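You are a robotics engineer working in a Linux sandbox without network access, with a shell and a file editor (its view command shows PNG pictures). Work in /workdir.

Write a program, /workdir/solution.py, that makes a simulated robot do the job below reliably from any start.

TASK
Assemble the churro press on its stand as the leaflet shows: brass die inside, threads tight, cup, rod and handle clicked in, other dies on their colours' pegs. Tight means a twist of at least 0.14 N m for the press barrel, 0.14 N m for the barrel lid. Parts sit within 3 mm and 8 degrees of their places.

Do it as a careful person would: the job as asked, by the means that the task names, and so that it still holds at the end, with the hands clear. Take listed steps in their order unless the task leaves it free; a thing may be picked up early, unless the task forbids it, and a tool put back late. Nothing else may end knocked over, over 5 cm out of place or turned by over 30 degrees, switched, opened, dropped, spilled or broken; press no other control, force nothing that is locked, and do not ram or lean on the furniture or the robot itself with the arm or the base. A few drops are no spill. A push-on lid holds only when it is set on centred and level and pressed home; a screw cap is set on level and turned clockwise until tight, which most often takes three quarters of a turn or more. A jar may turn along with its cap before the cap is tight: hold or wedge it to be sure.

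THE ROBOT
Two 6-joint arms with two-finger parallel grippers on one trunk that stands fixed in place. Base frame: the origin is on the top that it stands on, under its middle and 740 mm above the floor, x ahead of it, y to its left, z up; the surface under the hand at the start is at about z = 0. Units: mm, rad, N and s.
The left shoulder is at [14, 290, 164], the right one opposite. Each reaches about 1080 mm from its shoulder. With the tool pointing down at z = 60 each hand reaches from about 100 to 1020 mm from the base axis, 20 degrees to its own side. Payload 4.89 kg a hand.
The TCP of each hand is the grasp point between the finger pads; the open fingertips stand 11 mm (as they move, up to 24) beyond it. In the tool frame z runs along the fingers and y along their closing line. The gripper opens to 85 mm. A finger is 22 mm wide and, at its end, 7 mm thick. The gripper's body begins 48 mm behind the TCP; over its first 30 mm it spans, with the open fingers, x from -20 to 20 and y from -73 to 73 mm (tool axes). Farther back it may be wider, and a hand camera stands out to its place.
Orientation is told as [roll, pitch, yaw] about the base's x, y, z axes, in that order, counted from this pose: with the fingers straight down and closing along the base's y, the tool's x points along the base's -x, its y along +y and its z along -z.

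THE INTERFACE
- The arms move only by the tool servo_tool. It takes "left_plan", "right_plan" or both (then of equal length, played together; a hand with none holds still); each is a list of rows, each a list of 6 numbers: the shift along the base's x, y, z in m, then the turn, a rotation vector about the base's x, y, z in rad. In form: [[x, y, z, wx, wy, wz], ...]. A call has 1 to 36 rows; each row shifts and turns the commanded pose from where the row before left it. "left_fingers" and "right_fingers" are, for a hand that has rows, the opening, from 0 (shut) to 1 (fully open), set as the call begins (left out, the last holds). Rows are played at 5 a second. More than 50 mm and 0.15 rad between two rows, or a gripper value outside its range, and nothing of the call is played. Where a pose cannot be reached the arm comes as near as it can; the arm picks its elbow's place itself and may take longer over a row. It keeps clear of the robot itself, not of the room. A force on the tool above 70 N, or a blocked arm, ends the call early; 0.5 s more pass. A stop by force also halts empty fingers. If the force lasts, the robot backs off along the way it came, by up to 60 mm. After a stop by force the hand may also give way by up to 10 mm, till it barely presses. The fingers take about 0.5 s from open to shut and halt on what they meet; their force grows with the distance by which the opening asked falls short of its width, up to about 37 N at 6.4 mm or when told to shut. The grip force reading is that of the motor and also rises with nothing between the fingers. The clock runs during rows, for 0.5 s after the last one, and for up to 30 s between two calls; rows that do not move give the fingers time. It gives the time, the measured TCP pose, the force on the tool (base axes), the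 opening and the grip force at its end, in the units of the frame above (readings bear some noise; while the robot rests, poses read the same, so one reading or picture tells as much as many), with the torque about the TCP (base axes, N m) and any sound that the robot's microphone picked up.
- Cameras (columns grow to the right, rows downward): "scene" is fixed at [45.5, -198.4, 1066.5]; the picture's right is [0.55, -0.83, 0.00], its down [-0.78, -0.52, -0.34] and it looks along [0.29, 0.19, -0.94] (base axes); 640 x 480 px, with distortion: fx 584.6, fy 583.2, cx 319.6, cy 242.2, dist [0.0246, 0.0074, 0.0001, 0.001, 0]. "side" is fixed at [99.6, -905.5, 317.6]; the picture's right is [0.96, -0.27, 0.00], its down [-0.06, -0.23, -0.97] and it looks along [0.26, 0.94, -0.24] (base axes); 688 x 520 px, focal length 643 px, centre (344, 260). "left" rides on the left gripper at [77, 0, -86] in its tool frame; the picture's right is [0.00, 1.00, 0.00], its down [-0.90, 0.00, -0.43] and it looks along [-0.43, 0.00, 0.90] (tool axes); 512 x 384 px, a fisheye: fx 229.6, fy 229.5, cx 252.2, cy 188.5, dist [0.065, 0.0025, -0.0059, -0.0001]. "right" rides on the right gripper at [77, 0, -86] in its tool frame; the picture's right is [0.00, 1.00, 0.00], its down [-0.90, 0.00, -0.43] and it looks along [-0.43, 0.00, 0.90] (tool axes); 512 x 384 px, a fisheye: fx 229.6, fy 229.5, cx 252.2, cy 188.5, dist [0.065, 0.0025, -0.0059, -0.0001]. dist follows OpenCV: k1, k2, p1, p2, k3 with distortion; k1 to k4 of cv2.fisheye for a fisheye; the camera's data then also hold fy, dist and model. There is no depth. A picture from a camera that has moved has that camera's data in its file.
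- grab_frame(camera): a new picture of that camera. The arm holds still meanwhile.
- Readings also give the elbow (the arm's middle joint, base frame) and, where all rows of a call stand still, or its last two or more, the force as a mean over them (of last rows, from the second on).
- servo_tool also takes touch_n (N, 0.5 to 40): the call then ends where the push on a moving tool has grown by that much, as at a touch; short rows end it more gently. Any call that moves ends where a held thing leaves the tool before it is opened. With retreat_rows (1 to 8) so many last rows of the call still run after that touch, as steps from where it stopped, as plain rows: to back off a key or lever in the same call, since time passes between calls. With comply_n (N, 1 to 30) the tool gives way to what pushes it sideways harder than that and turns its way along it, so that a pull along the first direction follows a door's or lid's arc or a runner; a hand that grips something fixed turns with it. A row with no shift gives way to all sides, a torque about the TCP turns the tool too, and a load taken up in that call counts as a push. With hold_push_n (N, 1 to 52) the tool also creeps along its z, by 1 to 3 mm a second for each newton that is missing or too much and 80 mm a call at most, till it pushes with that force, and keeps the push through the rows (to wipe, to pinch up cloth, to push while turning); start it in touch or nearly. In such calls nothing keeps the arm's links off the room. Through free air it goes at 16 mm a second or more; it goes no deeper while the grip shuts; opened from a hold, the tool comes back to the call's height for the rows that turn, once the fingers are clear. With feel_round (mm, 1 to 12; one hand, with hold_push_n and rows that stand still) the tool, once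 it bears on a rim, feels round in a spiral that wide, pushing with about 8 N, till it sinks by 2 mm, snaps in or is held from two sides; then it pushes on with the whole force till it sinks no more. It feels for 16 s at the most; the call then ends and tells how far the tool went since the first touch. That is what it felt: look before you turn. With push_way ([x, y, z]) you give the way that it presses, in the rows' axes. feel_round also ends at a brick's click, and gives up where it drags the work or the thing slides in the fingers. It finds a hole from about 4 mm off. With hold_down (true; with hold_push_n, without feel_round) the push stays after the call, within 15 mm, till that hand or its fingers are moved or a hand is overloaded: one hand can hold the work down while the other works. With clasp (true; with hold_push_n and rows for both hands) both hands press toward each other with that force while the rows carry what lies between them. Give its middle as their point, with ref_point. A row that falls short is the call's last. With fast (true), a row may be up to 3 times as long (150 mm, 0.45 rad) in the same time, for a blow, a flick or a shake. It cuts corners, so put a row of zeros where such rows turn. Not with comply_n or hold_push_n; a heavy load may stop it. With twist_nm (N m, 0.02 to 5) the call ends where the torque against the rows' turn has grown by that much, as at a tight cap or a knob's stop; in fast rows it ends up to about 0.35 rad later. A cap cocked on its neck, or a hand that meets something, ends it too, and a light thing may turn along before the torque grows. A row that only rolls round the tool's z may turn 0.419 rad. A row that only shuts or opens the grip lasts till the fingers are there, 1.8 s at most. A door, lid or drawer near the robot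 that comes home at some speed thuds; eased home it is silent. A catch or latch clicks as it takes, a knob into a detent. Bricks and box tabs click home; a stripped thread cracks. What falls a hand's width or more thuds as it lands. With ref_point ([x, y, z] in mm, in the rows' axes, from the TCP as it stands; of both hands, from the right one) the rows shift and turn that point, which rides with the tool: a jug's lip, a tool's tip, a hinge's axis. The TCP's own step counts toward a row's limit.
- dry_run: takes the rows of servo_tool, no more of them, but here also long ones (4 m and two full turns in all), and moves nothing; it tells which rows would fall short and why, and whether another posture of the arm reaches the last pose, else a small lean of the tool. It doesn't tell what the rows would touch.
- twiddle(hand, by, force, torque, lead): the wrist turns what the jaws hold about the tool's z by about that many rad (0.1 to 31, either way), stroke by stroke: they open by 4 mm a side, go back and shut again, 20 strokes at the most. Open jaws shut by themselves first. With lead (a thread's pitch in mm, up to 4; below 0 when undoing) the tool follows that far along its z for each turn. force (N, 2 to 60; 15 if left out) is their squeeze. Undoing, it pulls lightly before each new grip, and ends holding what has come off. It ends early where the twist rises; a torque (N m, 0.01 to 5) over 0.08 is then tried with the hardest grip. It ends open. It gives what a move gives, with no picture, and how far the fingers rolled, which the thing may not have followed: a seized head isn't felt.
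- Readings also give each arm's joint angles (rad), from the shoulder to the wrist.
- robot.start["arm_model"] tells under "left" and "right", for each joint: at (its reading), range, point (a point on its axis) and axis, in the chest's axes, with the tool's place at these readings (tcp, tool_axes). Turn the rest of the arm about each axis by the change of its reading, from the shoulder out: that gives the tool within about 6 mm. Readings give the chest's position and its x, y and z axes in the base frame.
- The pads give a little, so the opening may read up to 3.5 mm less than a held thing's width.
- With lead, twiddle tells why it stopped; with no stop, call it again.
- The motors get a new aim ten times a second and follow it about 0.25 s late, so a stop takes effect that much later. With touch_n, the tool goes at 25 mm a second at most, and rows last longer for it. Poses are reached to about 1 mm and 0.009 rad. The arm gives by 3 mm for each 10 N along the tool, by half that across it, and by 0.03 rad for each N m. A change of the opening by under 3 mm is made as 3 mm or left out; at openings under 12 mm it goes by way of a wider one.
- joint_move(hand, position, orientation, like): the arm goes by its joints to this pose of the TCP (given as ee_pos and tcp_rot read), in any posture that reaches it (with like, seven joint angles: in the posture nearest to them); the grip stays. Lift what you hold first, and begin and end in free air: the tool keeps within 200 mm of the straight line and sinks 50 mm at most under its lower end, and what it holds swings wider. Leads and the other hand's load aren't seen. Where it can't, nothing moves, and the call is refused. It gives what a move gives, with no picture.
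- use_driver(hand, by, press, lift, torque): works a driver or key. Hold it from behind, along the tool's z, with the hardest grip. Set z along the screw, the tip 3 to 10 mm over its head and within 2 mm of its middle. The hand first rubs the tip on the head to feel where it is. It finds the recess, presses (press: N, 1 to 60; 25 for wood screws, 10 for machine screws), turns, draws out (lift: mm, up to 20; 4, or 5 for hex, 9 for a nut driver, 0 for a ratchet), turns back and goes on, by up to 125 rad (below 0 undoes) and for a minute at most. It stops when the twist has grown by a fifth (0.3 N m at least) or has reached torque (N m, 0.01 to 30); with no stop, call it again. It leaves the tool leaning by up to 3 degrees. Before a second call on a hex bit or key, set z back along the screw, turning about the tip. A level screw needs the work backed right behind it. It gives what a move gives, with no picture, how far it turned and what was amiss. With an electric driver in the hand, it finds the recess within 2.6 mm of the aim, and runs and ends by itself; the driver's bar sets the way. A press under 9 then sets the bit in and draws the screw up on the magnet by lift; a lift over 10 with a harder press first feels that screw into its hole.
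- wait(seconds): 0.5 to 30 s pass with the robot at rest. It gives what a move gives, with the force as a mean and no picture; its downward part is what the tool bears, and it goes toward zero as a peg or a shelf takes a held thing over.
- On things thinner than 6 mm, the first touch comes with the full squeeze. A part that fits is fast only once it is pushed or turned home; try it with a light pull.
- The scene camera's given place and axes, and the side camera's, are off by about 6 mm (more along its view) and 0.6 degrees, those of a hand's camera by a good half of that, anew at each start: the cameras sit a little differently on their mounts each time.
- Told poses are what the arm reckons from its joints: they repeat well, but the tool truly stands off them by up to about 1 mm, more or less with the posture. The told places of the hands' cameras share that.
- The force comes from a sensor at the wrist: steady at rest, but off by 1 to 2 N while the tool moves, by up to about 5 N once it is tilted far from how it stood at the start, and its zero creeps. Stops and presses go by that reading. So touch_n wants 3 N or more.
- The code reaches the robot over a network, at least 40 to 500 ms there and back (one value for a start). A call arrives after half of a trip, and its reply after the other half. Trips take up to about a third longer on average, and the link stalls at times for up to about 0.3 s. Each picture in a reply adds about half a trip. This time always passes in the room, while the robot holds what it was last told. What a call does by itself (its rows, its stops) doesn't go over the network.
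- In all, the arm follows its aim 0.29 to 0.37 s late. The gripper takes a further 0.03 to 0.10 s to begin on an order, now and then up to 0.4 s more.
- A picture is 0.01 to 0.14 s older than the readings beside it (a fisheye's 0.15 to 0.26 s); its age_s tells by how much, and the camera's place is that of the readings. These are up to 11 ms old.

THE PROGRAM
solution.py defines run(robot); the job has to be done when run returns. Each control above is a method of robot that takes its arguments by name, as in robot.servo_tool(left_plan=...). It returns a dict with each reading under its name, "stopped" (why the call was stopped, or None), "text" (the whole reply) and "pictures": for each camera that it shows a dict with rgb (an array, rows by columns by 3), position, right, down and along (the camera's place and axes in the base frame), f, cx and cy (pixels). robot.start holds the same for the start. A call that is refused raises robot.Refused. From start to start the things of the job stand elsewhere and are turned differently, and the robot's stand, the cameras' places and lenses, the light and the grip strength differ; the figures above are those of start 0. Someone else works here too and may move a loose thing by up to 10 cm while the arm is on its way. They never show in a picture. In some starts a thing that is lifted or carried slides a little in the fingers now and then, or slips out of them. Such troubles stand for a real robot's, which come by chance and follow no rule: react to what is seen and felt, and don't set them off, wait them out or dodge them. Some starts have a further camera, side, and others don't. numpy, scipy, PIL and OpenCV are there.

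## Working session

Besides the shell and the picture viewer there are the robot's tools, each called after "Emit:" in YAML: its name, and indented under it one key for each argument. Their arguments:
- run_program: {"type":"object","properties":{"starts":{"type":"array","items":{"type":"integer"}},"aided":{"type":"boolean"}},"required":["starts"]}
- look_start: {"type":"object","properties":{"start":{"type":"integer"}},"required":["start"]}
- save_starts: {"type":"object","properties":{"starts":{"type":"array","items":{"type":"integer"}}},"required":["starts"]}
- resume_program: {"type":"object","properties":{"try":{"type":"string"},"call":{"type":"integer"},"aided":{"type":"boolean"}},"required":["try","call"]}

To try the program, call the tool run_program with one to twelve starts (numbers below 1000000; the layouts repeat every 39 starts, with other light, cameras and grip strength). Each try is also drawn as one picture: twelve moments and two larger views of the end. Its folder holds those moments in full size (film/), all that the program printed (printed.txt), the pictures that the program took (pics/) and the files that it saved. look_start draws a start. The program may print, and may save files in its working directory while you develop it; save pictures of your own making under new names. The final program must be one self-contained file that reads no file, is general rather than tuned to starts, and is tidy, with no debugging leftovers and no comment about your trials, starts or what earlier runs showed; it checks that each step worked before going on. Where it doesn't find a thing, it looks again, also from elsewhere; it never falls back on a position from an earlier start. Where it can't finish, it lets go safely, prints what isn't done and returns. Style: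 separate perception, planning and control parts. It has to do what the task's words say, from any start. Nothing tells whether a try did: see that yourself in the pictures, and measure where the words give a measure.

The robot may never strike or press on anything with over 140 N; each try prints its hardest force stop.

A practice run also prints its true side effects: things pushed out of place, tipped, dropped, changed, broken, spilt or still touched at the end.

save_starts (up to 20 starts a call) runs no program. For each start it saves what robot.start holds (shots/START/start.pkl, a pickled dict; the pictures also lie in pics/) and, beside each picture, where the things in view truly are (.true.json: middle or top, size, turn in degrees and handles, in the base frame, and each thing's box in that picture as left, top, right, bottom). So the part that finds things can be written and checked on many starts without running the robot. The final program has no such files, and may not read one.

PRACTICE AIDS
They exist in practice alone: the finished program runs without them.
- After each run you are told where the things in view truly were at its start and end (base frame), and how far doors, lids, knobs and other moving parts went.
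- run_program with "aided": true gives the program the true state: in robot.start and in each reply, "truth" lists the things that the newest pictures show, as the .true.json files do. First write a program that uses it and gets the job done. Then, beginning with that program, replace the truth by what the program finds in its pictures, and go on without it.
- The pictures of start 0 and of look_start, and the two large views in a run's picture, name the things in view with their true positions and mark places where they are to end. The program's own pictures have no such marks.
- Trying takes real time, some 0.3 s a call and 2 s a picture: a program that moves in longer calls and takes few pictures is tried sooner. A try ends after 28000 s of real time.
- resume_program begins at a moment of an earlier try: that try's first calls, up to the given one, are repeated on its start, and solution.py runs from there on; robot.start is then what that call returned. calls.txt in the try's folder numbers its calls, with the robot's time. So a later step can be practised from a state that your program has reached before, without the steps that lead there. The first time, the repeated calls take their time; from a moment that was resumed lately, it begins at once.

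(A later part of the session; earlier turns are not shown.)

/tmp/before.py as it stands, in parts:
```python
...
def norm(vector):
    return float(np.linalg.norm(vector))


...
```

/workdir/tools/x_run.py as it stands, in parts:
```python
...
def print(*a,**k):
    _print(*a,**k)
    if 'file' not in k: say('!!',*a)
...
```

View /workdir/view/p109.png

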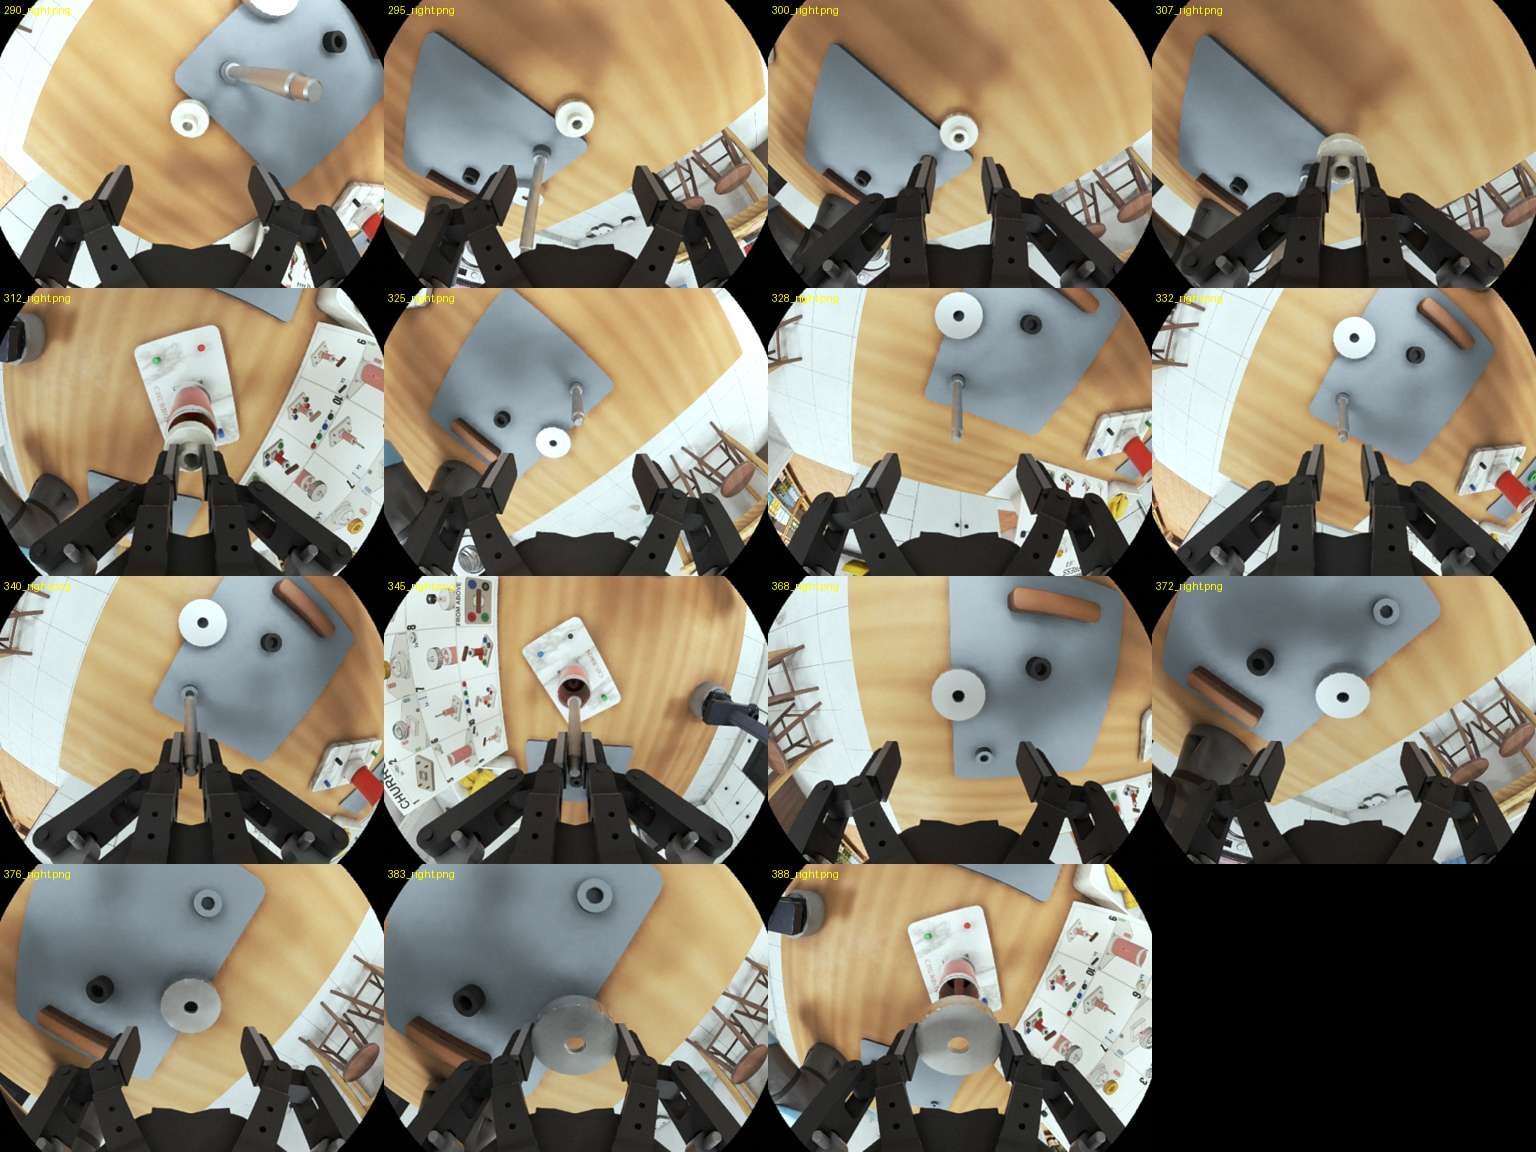

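View /workdir/view/ends049.png

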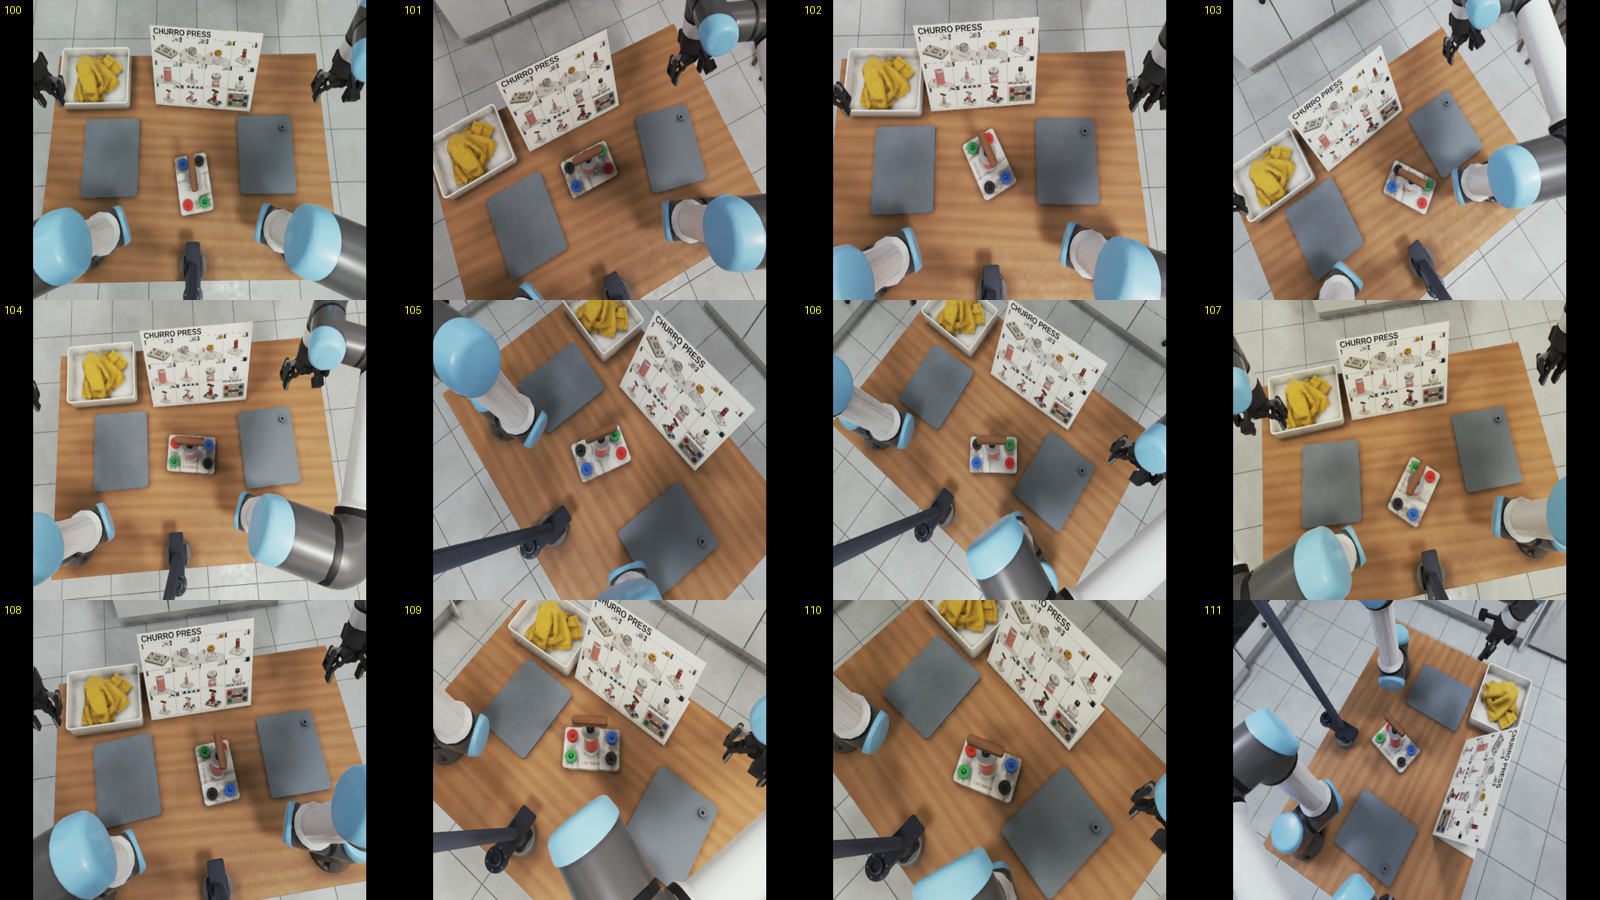

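```bash
cd /workdir && cat > tools/measure.py <<'E'
import numpy as np,sys
PEG=dict(red=(-72,34),green=(-72,-34),blue=(72,34),black=(72,-34))
def check(s,stand,yaw,dies,cup,handle):
    c,n=np.cos(np.radians(yaw)),np.sin(np.radians(yaw)); R=np.array([[c,-n],[n,c]])
    off=[np.linalg.norm(np.array(d)-stand-R@PEG[k]) for k,d in zip(PEG,dies)]
    print(s,'dies',np.round(off,1),'cup',(cup-yaw+45)%90-45,'handle',(handle-yaw+90)%180-90)
for l in sys.stdin:
    v=list(map(float,l.split()))
    check(int(v[0]),np.array(v[1:3]),v[3],np.reshape(v[4:12],(4,2)),v[12],v[13])
E
python tools/measure.py <<'E'
100 269 -3 9 192 20 202 -48 335 41 345 -26 -172 9
101 410 -71 90 376 -143 444 -143 376 1 444 0 -92 -90
102 380 5 -154 460 7 430 67 330 -58 300 4 -156 26
103 242 -104 33 162 -115 200 -171 283 -37 320 -94 -149 -147
104 343 -72 -97 385 -5 317 3 367 -148 300 -140 -99 83
105 287 87 163 346 34 365 99 207 76 228 140 -108 -17
106 291 -48 126 306 -126 361 -86 222 -10 277 30 -146 -54
107 271 11 141 305 -60 348 -8 194 30 236 84 -131 -39
108 346 -56 -177 420 -86 416 -18 276 -93 272 -26 -179 3
109 355 -30 -57 344 48 287 12 422 -72 366 -109 -149 -57
110 328 -25 -63 327 55 265 25 391 -73 330 -104 -155 116
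111 233 78 -17 175 132 155 67 312 90 293 24 161 163
E
```

```text
100 dies [0.9 1.2 0.9 0.8] cup -1.0 handle 0.0
101 dies [0. 0. 0. 1.] cup -2.0 handle 0.0
102 dies [1.1 0.2 0.9 0.4] cup -2.0 handle 0.0
103 dies [1.1 0.7 1.1 1.1] cup -2.0 handle 0.0
104 dies [0.6 1.2 1.  0.8] cup -2.0 handle 0.0
105 dies [0.6 1.  1.3 0.6] cup -1.0 handle 0.0
106 dies [0.3 0.3 0.9 0.8] cup -2.0 handle 0.0
107 dies [0.9 0.4 0.4 1.3] cup -2.0 handle 0.0
108 dies [0.4 0.3 0.7 0.4] cup -2.0 handle 0.0
109 dies [1.  0.3 0.7 0.3] cup -2.0 handle 0.0
110 dies [1.5 1.3 0.7 0.7] cup -2.0 handle -1.0
111 dies [1.  0.9 0.6 1.2] cup -2.0 handle 0.0
```

Emit:
run_program:
  starts: [112,113,114,115,116,117,118,119,120,121,122,123]

```text
start 112: the program ran to its end; ended at 1135 s after 672 calls; force stops 0; side effects: none; picture: runs/050_start112/film.png
truly, at the start (base frame, mm): marble stand middle [271.0, 64.0, 19.0], turned -147.0 degrees; red churro die middle [267.0, 238.0, 15.0], turned 15.0 degrees; green churro die middle [361.0, 225.0, 15.0], turned 91.0 degrees; blue churro die middle [273.0, 345.0, 15.0], turned -89.0 degrees; black churro die middle [282.0, 408.0, 15.0], turned -134.0 degrees; brass churro die middle [451.0, 216.0, 14.0], turned 97.0 degrees; piston middle [345.0, -198.0, 21.0], turned -8.0 degrees; buffer ring middle [523.0, -442.0, 8.0], turned -77.0 degrees; nozzle cup middle [473.0, 359.0, 23.0], turned -89.0 degrees; press barrel middle [452.0, -296.0, 35.0], turned -41.0 degrees; piston rod middle [474.0, -376.0, 76.0], turned -89.0 degrees; barrel lid middle [385.0, -424.0, 16.0], turned -90.0 degrees; cross handle middle [215.0, -203.0, 16.0], turned -129.0 degrees; churro press board middle [377.0, -303.0, 10.0], turned -89.0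 degrees; churro press leaflet middle [667.0, -71.0, 133.0], turned -91.0 degrees; churro press board middle [373.0, 337.0, 4.0], turned -89.0 degrees
truly, at the end (base frame, mm): marble stand middle [271.0, 64.0, 19.0], turned -147.0 degrees; red churro die middle [350.0, 75.0, 26.0], turned 19.0 degrees; green churro die middle [313.0, 132.0, 26.0], turned -101.0 degrees; blue churro die middle [229.0, -3.0, 26.0], turned -146.0 degrees; black churro die middle [193.0, 53.0, 26.0], turned 34.0 degrees; brass churro die middle [271.0, 63.0, 50.0], turned 83.0 degrees; piston middle [272.0, 63.0, 70.0], turned 19.0 degrees; buffer ring middle [272.0, 64.0, 164.0], turned 9.0 degrees; nozzle cup middle [271.0, 64.0, 34.0], turned -149.0 degrees; press barrel middle [271.0, 64.0, 94.0], turned -128.0 degrees; piston rod middle [272.0, 63.0, 139.0], turned -27.0 degrees; barrel lid middle [271.0, 64.0, 148.0], turned -12.0 degrees; cross handle middle [272.0, 63.0, 207.0], turned 33.0 degrees; churro press board middle [373.0, 337.0, 4.0], turned -89.0 degrees; churro press board middle [377.0, -303.0, 10.0], turned -89.0 degrees; yellow t-shirt middle [665.0, 449.0, 36.0], its own corners (two of the hem, then the upper outer ends) [[586.0, 447.0, 5.0], [658.0, 453.0, 5.0], [711.0, 348.0, 5.0], [613.0, 527.0, 5.0]], the middle of its top edge [748.0, 423.0, 9.0], 20% lying open
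nozzle cup: it has moved
nozzle cup: the left arm was stopped: stopped in row 3 (left hand): the held thing left the tool; the commanded pose is now the measured one
The churro press is assembled.

start 113: the program ran to its end; ended at 1183 s after 703 calls; force stops 0; side effects: none; picture: runs/050_start113/film.png
truly, at the start (base frame, mm): marble stand middle [329.0, -16.0, 19.0], turned 46.0 degrees; red churro die middle [59.0, 233.0, 7.0], turned -106.0 degrees; green churro die middle [295.0, 285.0, 15.0], turned -117.0 degrees; blue churro die middle [233.0, 398.0, 15.0], turned 10.0 degrees; black churro die middle [318.0, 351.0, 15.0], turned -88.0 degrees; brass churro die middle [387.0, 277.0, 15.0], turned 94.0 degrees; piston middle [459.0, -317.0, 21.0], turned 6.0 degrees; buffer ring middle [314.0, -324.0, 16.0], turned 94.0 degrees; nozzle cup middle [418.0, 364.0, 23.0], turned -88.0 degrees; press barrel middle [490.0, -199.0, 27.0], turned 27.0 degrees; piston rod middle [420.0, -390.0, 76.0], turned -90.0 degrees; barrel lid middle [275.0, -430.0, 17.0], turned -55.0 degrees; cross handle middle [111.0, -205.0, 11.0], turned 30.0 degrees; churro press leaflet middle [626.0, -13.0, 133.0], turned -92.0 degrees; churro press board middle [325.0, -315.0, 10.0], turned -90.0 degrees; yellow t-shirt middle [623.0, 437.0, 36.0], its own corners (two of the hem, then the upper outer ends) [[544.0, 433.0, 5.0], [615.0, 442.0, 5.0], [671.0, 339.0, 5.0], [568.0, 514.0, 5.0]], the middle of its top edge [706.0, 415.0, 9.0], 20% lying open
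truly, at the end (base frame, mm): marble stand middle [329.0, -16.0, 19.0], turned 46.0 degrees; red churro die middle [255.0, -43.0, 26.0], turned -135.0 degrees; green churro die middle [302.0, -92.0, 26.0], turned 86.0 degrees; blue churro die middle [354.0, 59.0, 26.0], turned 146.0 degrees; black churro die middle [404.0, 12.0, 26.0], turned 9.0 degrees; brass churro die middle [329.0, -16.0, 50.0], turned 52.0 degrees; piston middle [329.0, -16.0, 70.0], turned 58.0 degrees; buffer ring middle [329.0, -16.0, 164.0], turned 140.0 degrees; nozzle cup middle [329.0, -16.0, 34.0], turned -136.0 degrees; press barrel middle [329.0, -16.0, 94.0], turned 68.0 degrees; piston rod middle [329.0, -16.0, 139.0], turned -39.0 degrees; barrel lid middle [329.0, -16.0, 148.0], turned 19.0 degrees; cross handle middle [329.0, -16.0, 207.0], turned 46.0 degrees; yellow t-shirt middle [623.0, 437.0, 36.0], its own corners (two of the hem, then the upper outer ends) [[544.0, 433.0, 5.0], [615.0, 442.0, 5.0], [671.0, 339.0, 5.0], [568.0, 514.0, 5.0]], the middle of its top edge [706.0, 415.0, 9.0], 20% lying open; washing basin middle [619.0, 428.0, 30.0], turned -90.0 degrees; churro press board middle [319.0, 341.0, 4.0], turned -88.0 degrees
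piston rod: the right arm was stopped: stopped in row 4 (right hand): the held thing left the tool; the commanded pose is now the measured one
black die: it has moved
The churro press is assembled.

start 114: the program ran to its end; ended at 1254 s after 635 calls; force stops 0; side effects: none; picture: runs/050_start114/film.png
truly, at the start (base frame, mm): marble stand middle [276.0, -88.0, 19.0], turned -16.0 degrees; red churro die middle [171.0, 199.0, 13.0], turned 98.0 degrees; green churro die middle [260.0, 163.0, 14.0], turned 70.0 degrees; blue churro die middle [213.0, 382.0, 15.0], turned 117.0 degrees; black churro die middle [264.0, 312.0, 15.0], turned -167.0 degrees; brass churro die middle [339.0, 186.0, 15.0], turned -41.0 degrees; piston middle [288.0, -488.0, 20.0], turned 151.0 degrees; buffer ring middle [481.0, -389.0, 12.0], turned -2.0 degrees; nozzle cup middle [425.0, 305.0, 23.0], turned -90.0 degrees; press barrel middle [312.0, -386.0, 35.0], turned 41.0 degrees; piston rod middle [420.0, -440.0, 76.0], turned -90.0 degrees; barrel lid middle [291.0, -238.0, 15.0], turned 130.0 degrees; cross handle middle [225.0, -365.0, 19.0], turned -90.0 degrees; churro press leaflet middle [619.0, -11.0, 133.0], turned -86.0 degrees
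truly, at the end (base frame, mm): marble stand middle [275.0, -88.0, 19.0], turned -16.0 degrees; red churro die middle [216.0, -36.0, 26.0], turned -60.0 degrees; green churro die middle [197.0, -101.0, 26.0], turned 175.0 degrees; blue churro die middle [353.0, -76.0, 26.0], turned -154.0 degrees; black churro die middle [335.0, -140.0, 26.0], turned 147.0 degrees; brass churro die middle [275.0, -87.0, 50.0], turned -89.0 degrees; piston middle [275.0, -88.0, 70.0], turned -104.0 degrees; buffer ring middle [276.0, -88.0, 164.0], turned 57.0 degrees; nozzle cup middle [275.0, -88.0, 34.0], turned -108.0 degrees; press barrel middle [275.0, -88.0, 94.0], turned -77.0 degrees; piston rod middle [275.0, -88.0, 139.0], turned -30.0 degrees; barrel lid middle [275.0, -88.0, 148.0], turned 143.0 degrees; cross handle middle [275.0, -88.0, 207.0], turned 164.0 degrees; yellow t-shirt middle [608.0, 384.0, 36.0], its own corners (two of the hem, then the upper outer ends) [[529.0, 379.0, 5.0], [601.0, 389.0, 5.0], [657.0, 286.0, 5.0], [553.0, 461.0, 5.0]], the middle of its top edge [692.0, 362.0, 9.0], 20% lying open; churro press board middle [325.0, -365.0, 10.0], turned -90.0 degrees; washing basin middle [605.0, 375.0, 30.0], turned -90.0 degrees
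red die: the fingers did not close on it
The churro press is assembled.

start 115: the program ran to its end; ended at 1416 s after 713 calls; force stops 0; side effects: none; picture: runs/050_start115/film.png
truly, at the start (base frame, mm): marble stand middle [340.0, -60.0, 19.0], turned -54.0 degrees; red churro die middle [268.0, 256.0, 15.0], turned -87.0 degrees; green churro die middle [346.0, 242.0, 15.0], turned -121.0 degrees; blue churro die middle [265.0, 336.0, 15.0], turned -87.0 degrees; black churro die middle [365.0, 341.0, 15.0], turned -87.0 degrees; brass churro die middle [496.0, 287.0, 15.0], turned 11.0 degrees; piston middle [530.0, -382.0, 21.0], turned 105.0 degrees; buffer ring middle [403.0, -439.0, 16.0], turned -94.0 degrees; nozzle cup middle [464.0, 355.0, 23.0], turned -87.0 degrees; press barrel middle [514.0, -199.0, 31.0], turned 106.0 degrees; piston rod middle [492.0, -429.0, 76.0], turned -95.0 degrees; barrel lid middle [390.0, -274.0, 17.0], turned -129.0 degrees; cross handle middle [303.0, -338.0, 19.0], turned -95.0 degrees; churro press leaflet middle [677.0, 41.0, 133.0], turned -92.0 degrees; churro press board middle [403.0, -347.0, 10.0], turned -95.0 degrees
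truly, at the end (base frame, mm): marble stand middle [340.0, -60.0, 19.0], turned -54.0 degrees; red churro die middle [325.0, 18.0, 26.0], turned 144.0 degrees; green churro die middle [270.0, -22.0, 26.0], turned -85.0 degrees; blue churro die middle [410.0, -99.0, 26.0], turned -122.0 degrees; black churro die middle [354.0, -138.0, 26.0], turned -141.0 degrees; brass churro die middle [340.0, -60.0, 50.0], turned -28.0 degrees; piston middle [340.0, -60.0, 70.0], turned 159.0 degrees; buffer ring middle [340.0, -60.0, 164.0], turned -11.0 degrees; nozzle cup middle [340.0, -60.0, 34.0], turned -145.0 degrees; press barrel middle [340.0, -60.0, 94.0], turned -70.0 degrees; piston rod middle [340.0, -60.0, 139.0], turned -24.0 degrees; barrel lid middle [340.0, -60.0, 148.0], turned -93.0 degrees; cross handle middle [340.0, -60.0, 207.0], turned -54.0 degrees; churro press board middle [403.0, -347.0, 10.0], turned -95.0 degrees; churro press board middle [365.0, 331.0, 4.0], turned -87.0 degrees; yellow t-shirt middle [667.0, 458.0, 36.0], its own corners (two of the hem, then the upper outer ends) [[588.0, 451.0, 5.0], [660.0, 462.0, 5.0], [718.0, 360.0, 5.0], [610.0, 533.0, 5.0]], the middle of its top edge [751.0, 438.0, 9.0], 20% lying open
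brass die: the left arm was stopped: stopped in row 5 (left hand): the held thing left the tool; the commanded pose is now the measured one
press barrel: it has moved
piston rod: the right arm was stopped: stopped in row 5 (right hand): the held thing left the tool; the commanded pose is now the measured one
The churro press is assembled.

start 116: the program ran to its end; ended at 1023 s after 609 calls; force stops 0; side effects: none; picture: runs/050_start116/film.png
truly, at the start (base frame, mm): marble stand middle [296.0, 7.0, 19.0], turned -144.0 degrees; red churro die middle [308.0, 263.0, 15.0], turned -70.0 degrees; green churro die middle [337.0, 203.0, 14.0], turned 120.0 degrees; blue churro die middle [316.0, 399.0, 15.0], turned -98.0 degrees; black churro die middle [370.0, 338.0, 15.0], turned -85.0 degrees; brass churro die middle [435.0, 273.0, 15.0], turned 171.0 degrees; piston middle [422.0, -422.0, 21.0], turned 6.0 degrees; buffer ring middle [384.0, -338.0, 16.0], turned 8.0 degrees; nozzle cup middle [468.0, 356.0, 23.0], turned -85.0 degrees; press barrel middle [511.0, -299.0, 35.0], turned 67.0 degrees; piston rod middle [487.0, -420.0, 76.0], turned -93.0 degrees; barrel lid middle [348.0, -213.0, 15.0], turned 41.0 degrees; cross handle middle [300.0, -372.0, 19.0], turned 143.0 degrees; churro press board middle [395.0, -341.0, 10.0], turned -93.0 degrees; churro press leaflet middle [669.0, 24.0, 133.0], turned -93.0 degrees
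truly, at the end (base frame, mm): marble stand middle [296.0, 6.0, 19.0], turned -144.0 degrees; red churro die middle [374.0, 21.0, 26.0], turned 85.0 degrees; green churro die middle [335.0, 76.0, 26.0], turned 107.0 degrees; blue churro die middle [257.0, -63.0, 26.0], turned -167.0 degrees; black churro die middle [217.0, -8.0, 26.0], turned -4.0 degrees; brass churro die middle [296.0, 6.0, 50.0], turned 131.0 degrees; piston middle [296.0, 6.0, 70.0], turned 72.0 degrees; buffer ring middle [296.0, 6.0, 164.0], turned 92.0 degrees; nozzle cup middle [296.0, 6.0, 34.0], turned -145.0 degrees; press barrel middle [296.0, 6.0, 94.0], turned -84.0 degrees; piston rod middle [296.0, 6.0, 139.0], turned -26.0 degrees; barrel lid middle [296.0, 6.0, 148.0], turned 62.0 degrees; cross handle middle [296.0, 6.0, 207.0], turned -144.0 degrees; churro press board middle [395.0, -341.0, 10.0], turned -93.0 degrees; churro press board middle [371.0, 328.0, 4.0], turned -85.0 degrees; yellow t-shirt middle [667.0, 462.0, 36.0], its own corners (two of the hem, then the upper outer ends) [[588.0, 458.0, 5.0], [660.0, 466.0, 5.0], [715.0, 362.0, 5.0], [614.0, 540.0, 5.0]], the middle of its top edge [750.0, 438.0, 9.0], 21% lying open
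The churro press is assembled.

start 117: the program ran to its end; ended at 1284 s after 665 calls; force stops 0; side effects: none; picture: runs/050_start117/film.png
truly, at the start (base frame, mm): marble stand middle [227.0, 86.0, 19.0], turned 170.0 degrees; red churro die middle [109.0, 231.0, 7.0], turned 157.0 degrees; green churro die middle [309.0, 210.0, 13.0], turned 81.0 degrees; blue churro die middle [264.0, 408.0, 15.0], turned -167.0 degrees; black churro die middle [325.0, 345.0, 15.0], turned -90.0 degrees; brass churro die middle [399.0, 280.0, 15.0], turned 47.0 degrees; piston middle [319.0, -332.0, 21.0], turned -38.0 degrees; buffer ring middle [306.0, -418.0, 16.0], turned -173.0 degrees; nozzle cup middle [425.0, 355.0, 23.0], turned -90.0 degrees; press barrel middle [471.0, -321.0, 35.0], turned -29.0 degrees; piston rod middle [442.0, -395.0, 76.0], turned -93.0 degrees; barrel lid middle [370.0, -223.0, 17.0], turned -81.0 degrees; cross handle middle [256.0, -206.0, 19.0], turned 26.0 degrees; churro press leaflet middle [620.0, 20.0, 133.0], turned -90.0 degrees; yellow t-shirt middle [608.0, 435.0, 36.0], its own corners (two of the hem, then the upper outer ends) [[529.0, 430.0, 5.0], [601.0, 439.0, 5.0], [657.0, 336.0, 5.0], [553.0, 511.0, 5.0]], the middle of its top edge [692.0, 413.0, 9.0], 20% lying open; washing basin middle [605.0, 425.0, 30.0], turned -90.0 degrees
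truly, at the end (base frame, mm): marble stand middle [227.0, 86.0, 19.0], turned 170.0 degrees; red churro die middle [293.0, 40.0, 26.0], turned 147.0 degrees; green churro die middle [303.0, 106.0, 26.0], turned 72.0 degrees; blue churro die middle [150.0, 65.0, 26.0], turned -26.0 degrees; black churro die middle [163.0, 132.0, 26.0], turned 140.0 degrees; brass churro die middle [227.0, 86.0, 50.0], turned 5.0 degrees; piston middle [227.0, 85.0, 70.0], turned 36.0 degrees; buffer ring middle [227.0, 85.0, 164.0], turned -59.0 degrees; nozzle cup middle [227.0, 86.0, 34.0], turned -102.0 degrees; press barrel middle [227.0, 86.0, 94.0], turned -129.0 degrees; piston rod middle [227.0, 85.0, 139.0], turned -26.0 degrees; barrel lid middle [227.0, 86.0, 148.0], turned -31.0 degrees; cross handle middle [227.0, 85.0, 207.0], turned -10.0 degrees; yellow t-shirt middle [608.0, 435.0, 36.0], its own corners (two of the hem, then the upper outer ends) [[529.0, 430.0, 5.0], [601.0, 439.0, 5.0], [657.0, 336.0, 5.0], [553.0, 511.0, 5.0]], the middle of its top edge [692.0, 413.0, 9.0], 20% lying open; washing basin middle [605.0, 425.0, 30.0], turned -90.0 degrees; churro press board middle [352.0, -315.0, 10.0], turned -94.0 degrees
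barrel lid: the fingers did not close on it
The churro press is assembled.

start 118: the program ran to its end; ended at 1028 s after 616 calls; force stops 0; side effects: none; picture: runs/050_start118/film.png
truly, at the start (base frame, mm): marble stand middle [323.0, -27.0, 19.0], turned 31.0 degrees; red churro die middle [191.0, 228.0, 7.0], turned -140.0 degrees; green churro die middle [379.0, 250.0, 15.0], turned -74.0 degrees; blue churro die middle [270.0, 348.0, 15.0], turned -95.0 degrees; black churro die middle [286.0, 408.0, 15.0], turned -73.0 degrees; brass churro die middle [462.0, 249.0, 15.0], turned -95.0 degrees; piston middle [398.0, -411.0, 21.0], turned -72.0 degrees; buffer ring middle [517.0, -407.0, 14.0], turned -172.0 degrees; nozzle cup middle [470.0, 339.0, 23.0], turned -95.0 degrees; press barrel middle [356.0, -325.0, 35.0], turned 98.0 degrees; piston rod middle [462.0, -398.0, 76.0], turned -94.0 degrees; barrel lid middle [392.0, -194.0, 15.0], turned -28.0 degrees; cross handle middle [291.0, -292.0, 19.0], turned -104.0 degrees; churro press leaflet middle [657.0, -7.0, 133.0], turned -89.0 degrees; churro press board middle [369.0, 329.0, 4.0], turned -95.0 degrees; churro press board middle [373.0, -316.0, 10.0], turned -94.0 degrees
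truly, at the end (base frame, mm): marble stand middle [323.0, -27.0, 19.0], turned 31.0 degrees; red churro die middle [244.0, -36.0, 26.0], turned -33.0 degrees; green churro die middle [280.0, -93.0, 26.0], turned -118.0 degrees; blue churro die middle [367.0, 40.0, 26.0], turned 56.0 degrees; black churro die middle [402.0, -18.0, 26.0], turned -12.0 degrees; brass churro die middle [323.0, -26.0, 50.0], turned -142.0 degrees; piston middle [323.0, -27.0, 70.0], turned -3.0 degrees; buffer ring middle [324.0, -27.0, 164.0], turned -128.0 degrees; nozzle cup middle [323.0, -27.0, 34.0], turned -150.0 degrees; press barrel middle [323.0, -27.0, 94.0], turned -90.0 degrees; piston rod middle [323.0, -27.0, 139.0], turned -44.0 degrees; barrel lid middle [323.0, -27.0, 148.0], turned -12.0 degrees; cross handle middle [323.0, -27.0, 207.0], turned 32.0 degrees; churro press board middle [369.0, 329.0, 4.0], turned -95.0 degrees; churro press board middle [373.0, -316.0, 10.0], turned -94.0 degrees; yellow t-shirt middle [668.0, 450.0, 36.0], its own corners (two of the hem, then the upper outer ends) [[589.0, 448.0, 5.0], [661.0, 455.0, 5.0], [714.0, 350.0, 5.0], [615.0, 528.0, 5.0]], the middle of its top edge [751.0, 425.0, 9.0], 20% lying open
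The churro press is assembled.

start 119: the program ran to its end; ended at 1313 s after 673 calls; force stops 0; side effects: none; picture: runs/050_start119/film.png
truly, at the start (base frame, mm): marble stand middle [355.0, -35.0, 19.0], turned 168.0 degrees; red churro die middle [218.0, 231.0, 13.0], turned 86.0 degrees; green churro die middle [368.0, 207.0, 15.0], turned 162.0 degrees; blue churro die middle [287.0, 326.0, 15.0], turned -79.0 degrees; black churro die middle [340.0, 382.0, 15.0], turned -3.0 degrees; brass churro die middle [432.0, 210.0, 15.0], turned -123.0 degrees; piston middle [371.0, -443.0, 18.0], turned 39.0 degrees; buffer ring middle [506.0, -442.0, 12.0], turned 36.0 degrees; nozzle cup middle [470.0, 326.0, 23.0], turned -91.0 degrees; press barrel middle [477.0, -221.0, 35.0], turned 64.0 degrees; piston rod middle [470.0, -390.0, 76.0], turned -90.0 degrees; barrel lid middle [382.0, -206.0, 17.0], turned -154.0 degrees; cross handle middle [288.0, -342.0, 19.0], turned 25.0 degrees; churro press leaflet middle [651.0, 44.0, 133.0], turned -87.0 degrees; churro press board middle [375.0, -315.0, 10.0], turned -90.0 degrees; churro press board middle [370.0, 308.0, 4.0], turned -91.0 degrees
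truly, at the end (base frame, mm): marble stand middle [355.0, -36.0, 19.0], turned 168.0 degrees; red churro die middle [418.0, -83.0, 26.0], turned 72.0 degrees; green churro die middle [431.0, -17.0, 26.0], turned 29.0 degrees; blue churro die middle [278.0, -53.0, 26.0], turned -152.0 degrees; black churro die middle [291.0, 13.0, 26.0], turned -105.0 degrees; brass churro die middle [355.0, -36.0, 50.0], turned -149.0 degrees; piston middle [354.0, -36.0, 70.0], turned 124.0 degrees; buffer ring middle [355.0, -36.0, 164.0], turned 103.0 degrees; nozzle cup middle [355.0, -36.0, 34.0], turned -103.0 degrees; press barrel middle [355.0, -36.0, 94.0], turned -161.0 degrees; piston rod middle [354.0, -36.0, 139.0], turned -42.0 degrees; barrel lid middle [355.0, -36.0, 148.0], turned -136.0 degrees; cross handle middle [354.0, -36.0, 207.0], turned -12.0 degrees; churro press board middle [375.0, -315.0, 10.0], turned -90.0 degrees; churro press board middle [370.0, 308.0, 4.0], turned -91.0 degrees; yellow t-shirt middle [667.0, 468.0, 36.0], its own corners (two of the hem, then the upper outer ends) [[588.0, 463.0, 5.0], [660.0, 472.0, 5.0], [716.0, 369.0, 5.0], [613.0, 545.0, 5.0]], the middle of its top edge [751.0, 446.0, 9.0], 20% lying open
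barrel lid: the right arm was stopped: stopped in row 6 (right hand): the held thing left the tool; the commanded pose is now the measured one
The churro press is assembled.

start 120: the program ran to its end; ended at 1213 s after 653 calls; force stops 0; side effects: none; picture: runs/050_start120/film.png
truly, at the start (base frame, mm): marble stand middle [230.0, 43.0, 19.0], turned 150.0 degrees; red churro die middle [295.0, 286.0, 15.0], turned 9.0 degrees; green churro die middle [241.0, 224.0, 15.0], turned -93.0 degrees; blue churro die middle [320.0, 414.0, 15.0], turned -39.0 degrees; black churro die middle [375.0, 345.0, 15.0], turned -90.0 degrees; brass churro die middle [372.0, 257.0, 15.0], turned 78.0 degrees; piston middle [363.0, -434.0, 21.0], turned 131.0 degrees; buffer ring middle [355.0, -187.0, 8.0], turned -165.0 degrees; nozzle cup middle [489.0, 270.0, 23.0], turned 56.0 degrees; press barrel middle [571.0, -248.0, 27.0], turned -1.0 degrees; piston rod middle [449.0, -417.0, 76.0], turned -95.0 degrees; barrel lid middle [399.0, -299.0, 17.0], turned 108.0 degrees; cross handle middle [272.0, -338.0, 19.0], turned 60.0 degrees; churro press leaflet middle [681.0, -31.0, 133.0], turned -89.0 degrees; churro press board middle [375.0, 335.0, 4.0], turned -90.0 degrees; churro press board middle [360.0, -335.0, 10.0], turned -95.0 degrees
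truly, at the end (base frame, mm): marble stand middle [230.0, 44.0, 19.0], turned 150.0 degrees; red churro die middle [276.0, -22.0, 26.0], turned -20.0 degrees; green churro die middle [309.0, 37.0, 26.0], turned -124.0 degrees; blue churro die middle [151.0, 51.0, 26.0], turned 126.0 degrees; black churro die middle [185.0, 109.0, 26.0], turned 0.0 degrees; brass churro die middle [230.0, 44.0, 50.0], turned 31.0 degrees; piston middle [230.0, 44.0, 70.0], turned -138.0 degrees; buffer ring middle [230.0, 44.0, 164.0], turned -121.0 degrees; nozzle cup middle [230.0, 44.0, 34.0], turned 58.0 degrees; press barrel middle [230.0, 44.0, 94.0], turned 46.0 degrees; piston rod middle [230.0, 44.0, 139.0], turned -16.0 degrees; barrel lid middle [230.0, 44.0, 148.0], turned 167.0 degrees; cross handle middle [230.0, 44.0, 207.0], turned 150.0 degrees; churro press board middle [375.0, 335.0, 4.0], turned -90.0 degrees; churro press board middle [360.0, -335.0, 10.0], turned -95.0 degrees; yellow t-shirt middle [658.0, 435.0, 36.0], its own corners (two of the hem, then the upper outer ends) [[579.0, 430.0, 5.0], [651.0, 439.0, 5.0], [707.0, 336.0, 5.0], [603.0, 511.0, 5.0]], the middle of its top edge [742.0, 413.0, 9.0], 20% lying open
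The churro press is assembled.

start 121: the program ran to its end; ended at 1015 s after 631 calls; force stops 0; side effects: none; picture: runs/050_start121/film.png
truly, at the start (base frame, mm): marble stand middle [336.0, 18.0, 19.0], turned -164.0 degrees; red churro die middle [120.0, 184.0, 7.0], turned 0.0 degrees; green churro die middle [369.0, 210.0, 15.0], turned -8.0 degrees; blue churro die middle [217.0, 355.0, 15.0], turned 112.0 degrees; black churro die middle [299.0, 383.0, 15.0], turned -13.0 degrees; brass churro die middle [442.0, 156.0, 14.0], turned 179.0 degrees; piston middle [342.0, -489.0, 19.0], turned -174.0 degrees; buffer ring middle [433.0, -479.0, 16.0], turned 155.0 degrees; nozzle cup middle [429.0, 299.0, 23.0], turned -92.0 degrees; press barrel middle [463.0, -241.0, 32.0], turned 7.0 degrees; piston rod middle [420.0, -440.0, 76.0], turned -90.0 degrees; barrel lid middle [319.0, -284.0, 17.0], turned -27.0 degrees; cross handle middle [275.0, -419.0, 19.0], turned -91.0 degrees; churro press leaflet middle [635.0, -20.0, 133.0], turned -90.0 degrees
truly, at the end (base frame, mm): marble stand middle [335.0, 18.0, 19.0], turned -164.0 degrees; red churro die middle [413.0, 5.0, 26.0], turned 16.0 degrees; green churro die middle [396.0, 69.0, 26.0], turned -112.0 degrees; blue churro die middle [276.0, -35.0, 26.0], turned 39.0 degrees; black churro die middle [258.0, 31.0, 26.0], turned -132.0 degrees; brass churro die middle [335.0, 17.0, 50.0], turned 163.0 degrees; piston middle [335.0, 17.0, 70.0], turned -74.0 degrees; buffer ring middle [335.0, 18.0, 164.0], turned -131.0 degrees; nozzle cup middle [335.0, 18.0, 34.0], turned -166.0 degrees; press barrel middle [335.0, 18.0, 94.0], turned -143.0 degrees;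 piston rod middle [335.0, 17.0, 139.0], turned -29.0 degrees; barrel lid middle [335.0, 18.0, 148.0], turned 19.0 degrees; cross handle middle [335.0, 17.0, 207.0], turned 16.0 degrees; yellow t-shirt middle [613.0, 378.0, 36.0], its own corners (two of the hem, then the upper outer ends) [[534.0, 374.0, 5.0], [606.0, 382.0, 5.0], [661.0, 278.0, 5.0], [560.0, 455.0, 5.0]], the middle of its top edge [697.0, 354.0, 9.0], 20% lying open; churro press board middle [325.0, -365.0, 10.0], turned -90.0 degrees; washing basin middle [610.0, 368.0, 30.0], turned -91.0 degrees
nozzle cup: the left arm was stopped: stopped in row 3 (left hand): the held thing left the tool; the commanded pose is now the measured one
The churro press is assembled.

start 122: the program ran to its end; ended at 1083 s after 650 calls; force stops 0; side effects: none; picture: runs/050_start122/film.png
truly, at the start (base frame, mm): marble stand middle [314.0, -82.0, 19.0], turned 110.0 degrees; red churro die middle [149.0, 132.0, 7.0], turned -115.0 degrees; green churro die middle [360.0, 129.0, 15.0], turned -180.0 degrees; blue churro die middle [318.0, 289.0, 15.0], turned -179.0 degrees; black churro die middle [375.0, 245.0, 15.0], turned -90.0 degrees; brass churro die middle [436.0, 148.0, 15.0], turned 17.0 degrees; piston middle [455.0, -428.0, 21.0], turned 155.0 degrees; buffer ring middle [417.0, -528.0, 16.0], turned 64.0 degrees; nozzle cup middle [475.0, 255.0, 23.0], turned -90.0 degrees; press barrel middle [513.0, -328.0, 33.0], turned 145.0 degrees; piston rod middle [473.0, -488.0, 76.0], turned -89.0 degrees; barrel lid middle [358.0, -300.0, 17.0], turned -48.0 degrees; cross handle middle [281.0, -442.0, 19.0], turned -101.0 degrees; churro press leaflet middle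 [678.0, -56.0, 133.0], turned -88.0 degrees
truly, at the end (base frame, mm): marble stand middle [313.0, -82.0, 19.0], turned 110.0 degrees; red churro die middle [307.0, -161.0, 26.0], turned -125.0 degrees; green churro die middle [369.0, -138.0, 26.0], turned 110.0 degrees; blue churro die middle [256.0, -26.0, 26.0], turned 111.0 degrees; black churro die middle [320.0, -4.0, 26.0], turned -114.0 degrees; brass churro die middle [313.0, -82.0, 50.0], turned -9.0 degrees; piston middle [313.0, -83.0, 70.0], turned -159.0 degrees; buffer ring middle [313.0, -83.0, 164.0], turned 139.0 degrees; nozzle cup middle [313.0, -82.0, 34.0], turned -162.0 degrees; press barrel middle [313.0, -82.0, 94.0], turned 120.0 degrees; piston rod middle [313.0, -83.0, 139.0], turned -25.0 degrees; barrel lid middle [313.0, -82.0, 148.0], turned -11.0 degrees; cross handle middle [313.0, -83.0, 207.0], turned -69.0 degrees; churro press board middle [377.0, -415.0, 10.0], turned -89.0 degrees; yellow t-shirt middle [658.0, 334.0, 36.0], its own corners (two of the hem, then the upper outer ends) [[579.0, 329.0, 5.0], [651.0, 339.0, 5.0], [707.0, 236.0, 5.0], [603.0, 411.0, 5.0]], the middle of its top edge [742.0, 312.0, 9.0], 20% lying open; washing basin middle [655.0, 325.0, 30.0], turned -90.0 degrees
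nozzle cup: the left arm was stopped: stopped in row 4 (left hand): the held thing left the tool; the commanded pose is now the measured one
cross handle: the fingers did not close on it
The churro press is assembled.

start 123: the program ran to its end; ended at 1116 s after 598 calls; force stops 0; side effects: none; picture: runs/050_start123/film.png
truly, at the start (base frame, mm): marble stand middle [374.0, -34.0, 19.0], turned -95.0 degrees; red churro die middle [84.0, 205.0, 7.0], turned 36.0 degrees; green churro die middle [303.0, 170.0, 15.0], turned 164.0 degrees; blue churro die middle [225.0, 289.0, 15.0], turned -89.0 degrees; black churro die middle [249.0, 354.0, 15.0], turned -46.0 degrees; brass churro die middle [460.0, 185.0, 15.0], turned 116.0 degrees; piston middle [380.0, -350.0, 21.0], turned -171.0 degrees; buffer ring middle [321.0, -443.0, 16.0], turned 101.0 degrees; nozzle cup middle [425.0, 302.0, 23.0], turned -89.0 degrees; press barrel middle [430.0, -253.0, 33.0], turned -44.0 degrees; piston rod middle [414.0, -419.0, 76.0], turned -94.0 degrees; barrel lid middle [472.0, -361.0, 16.0], turned -161.0 degrees; cross handle middle [207.0, -262.0, 19.0], turned 152.0 degrees; churro press leaflet middle [622.0, -42.0, 133.0], turned -88.0 degrees; churro press board middle [323.0, -339.0, 10.0], turned -94.0 degrees; yellow t-shirt middle [617.0, 362.0, 36.0], its own corners (two of the hem, then the upper outer ends) [[538.0, 355.0, 5.0], [610.0, 366.0, 5.0], [668.0, 264.0, 5.0], [561.0, 437.0, 5.0]], the middle of its top edge [701.0, 341.0, 9.0], 21% lying open
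truly, at the end (base frame, mm): marble stand middle [374.0, -34.0, 19.0], turned -95.0 degrees; red churro die middle [414.0, 34.0, 26.0], turned -89.0 degrees; green churro die middle [347.0, 41.0, 26.0], turned 173.0 degrees; blue churro die middle [402.0, -109.0, 26.0], turned -125.0 degrees; black churro die middle [333.0, -102.0, 26.0], turned -111.0 degrees; brass churro die middle [374.0, -34.0, 50.0], turned 93.0 degrees; piston middle [374.0, -33.0, 70.0], turned -136.0 degrees; buffer ring middle [374.0, -34.0, 164.0], turned 171.0 degrees; nozzle cup middle [374.0, -34.0, 34.0], turned -97.0 degrees; press barrel middle [374.0, -34.0, 94.0], turned 112.0 degrees; piston rod middle [374.0, -33.0, 139.0], turned -33.0 degrees; barrel lid middle [374.0, -34.0, 148.0], turned -122.0 degrees; cross handle middle [374.0, -33.0, 207.0], turned 85.0 degrees; yellow t-shirt middle [617.0, 362.0, 36.0], its own corners (two of the hem, then the upper outer ends) [[538.0, 355.0, 5.0], [610.0, 366.0, 5.0], [668.0, 264.0, 5.0], [561.0, 437.0, 5.0]], the middle of its top edge [701.0, 341.0, 9.0], 21% lying open; churro press board middle [323.0, -339.0, 10.0], turned -94.0 degrees; washing basin middle [614.0, 352.0, 30.0], turned -89.0 degrees
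The churro press is assembled.
```

```bash
cd /workdir && python tools/measure.py <<'E'
112 271 64 -147 350 75 313 132 229 -3 193 53 -149 33
113 329 -16 46 255 -43 302 -92 354 59 404 12 -136 46
114 275 -88 -16 216 -36 197 -101 353 -76 335 -140 -108 164
115 340 -60 -54 325 18 270 -22 410 -99 354 -138 -145 -54
116 296 6 -144 374 21 335 76 257 -63 217 -8 -145 -144
117 227 86 170 293 40 303 106 150 65 163 132 -102 -10
118 323 -27 31 244 -36 280 -93 367 40 402 -18 -150 32
119 355 -36 168 418 -83 431 -17 278 -53 291 13 -103 -12
120 230 44 150 276 -22 309 37 151 51 185 109 58 150
121 335 18 -164 413 5 396 69 276 -35 258 31 -166 16
122 313 -82 110 307 -161 369 -138 256 -26 320 -4 -162 -69
123 374 -34 -95 414 34 347 41 402 -109 333 -102 -97 85
E
```

```text
112 dies [0.3 0.3 0.7 1. ] cup -2.0 handle 0.0
113 dies [1.3 1.6 0.7 0.6] cup -2.0 handle 0.0
114 dies [1.  0.6 1.  0.6] cup -2.0 handle 0.0
115 dies [0.3 0.3 0.8 0.8] cup -1.0 handle 0.0
116 dies [0.3 0.8 1.1 1.1] cup -1.0 handle 0.0
117 dies [1.  1.3 0.2 1. ] cup -2.0 handle 0.0
118 dies [1.1 1.2 0.8 1.1] cup -1.0 handle 1.0
119 dies [1.3 1.7 1.4 1. ] cup -1.0 handle 0.0
120 dies [0.9 0.6 0.6 0.6] cup -2.0 handle 0.0
121 dies [0.6 1.9 1.  1.6] cup -2.0 handle 0.0
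122 dies [1.4 0.6 0.4 1.3] cup -2.0 handle 1.0
123 dies [0.8 0.7 0.5 1.1] cup -2.0 handle 0.0
```

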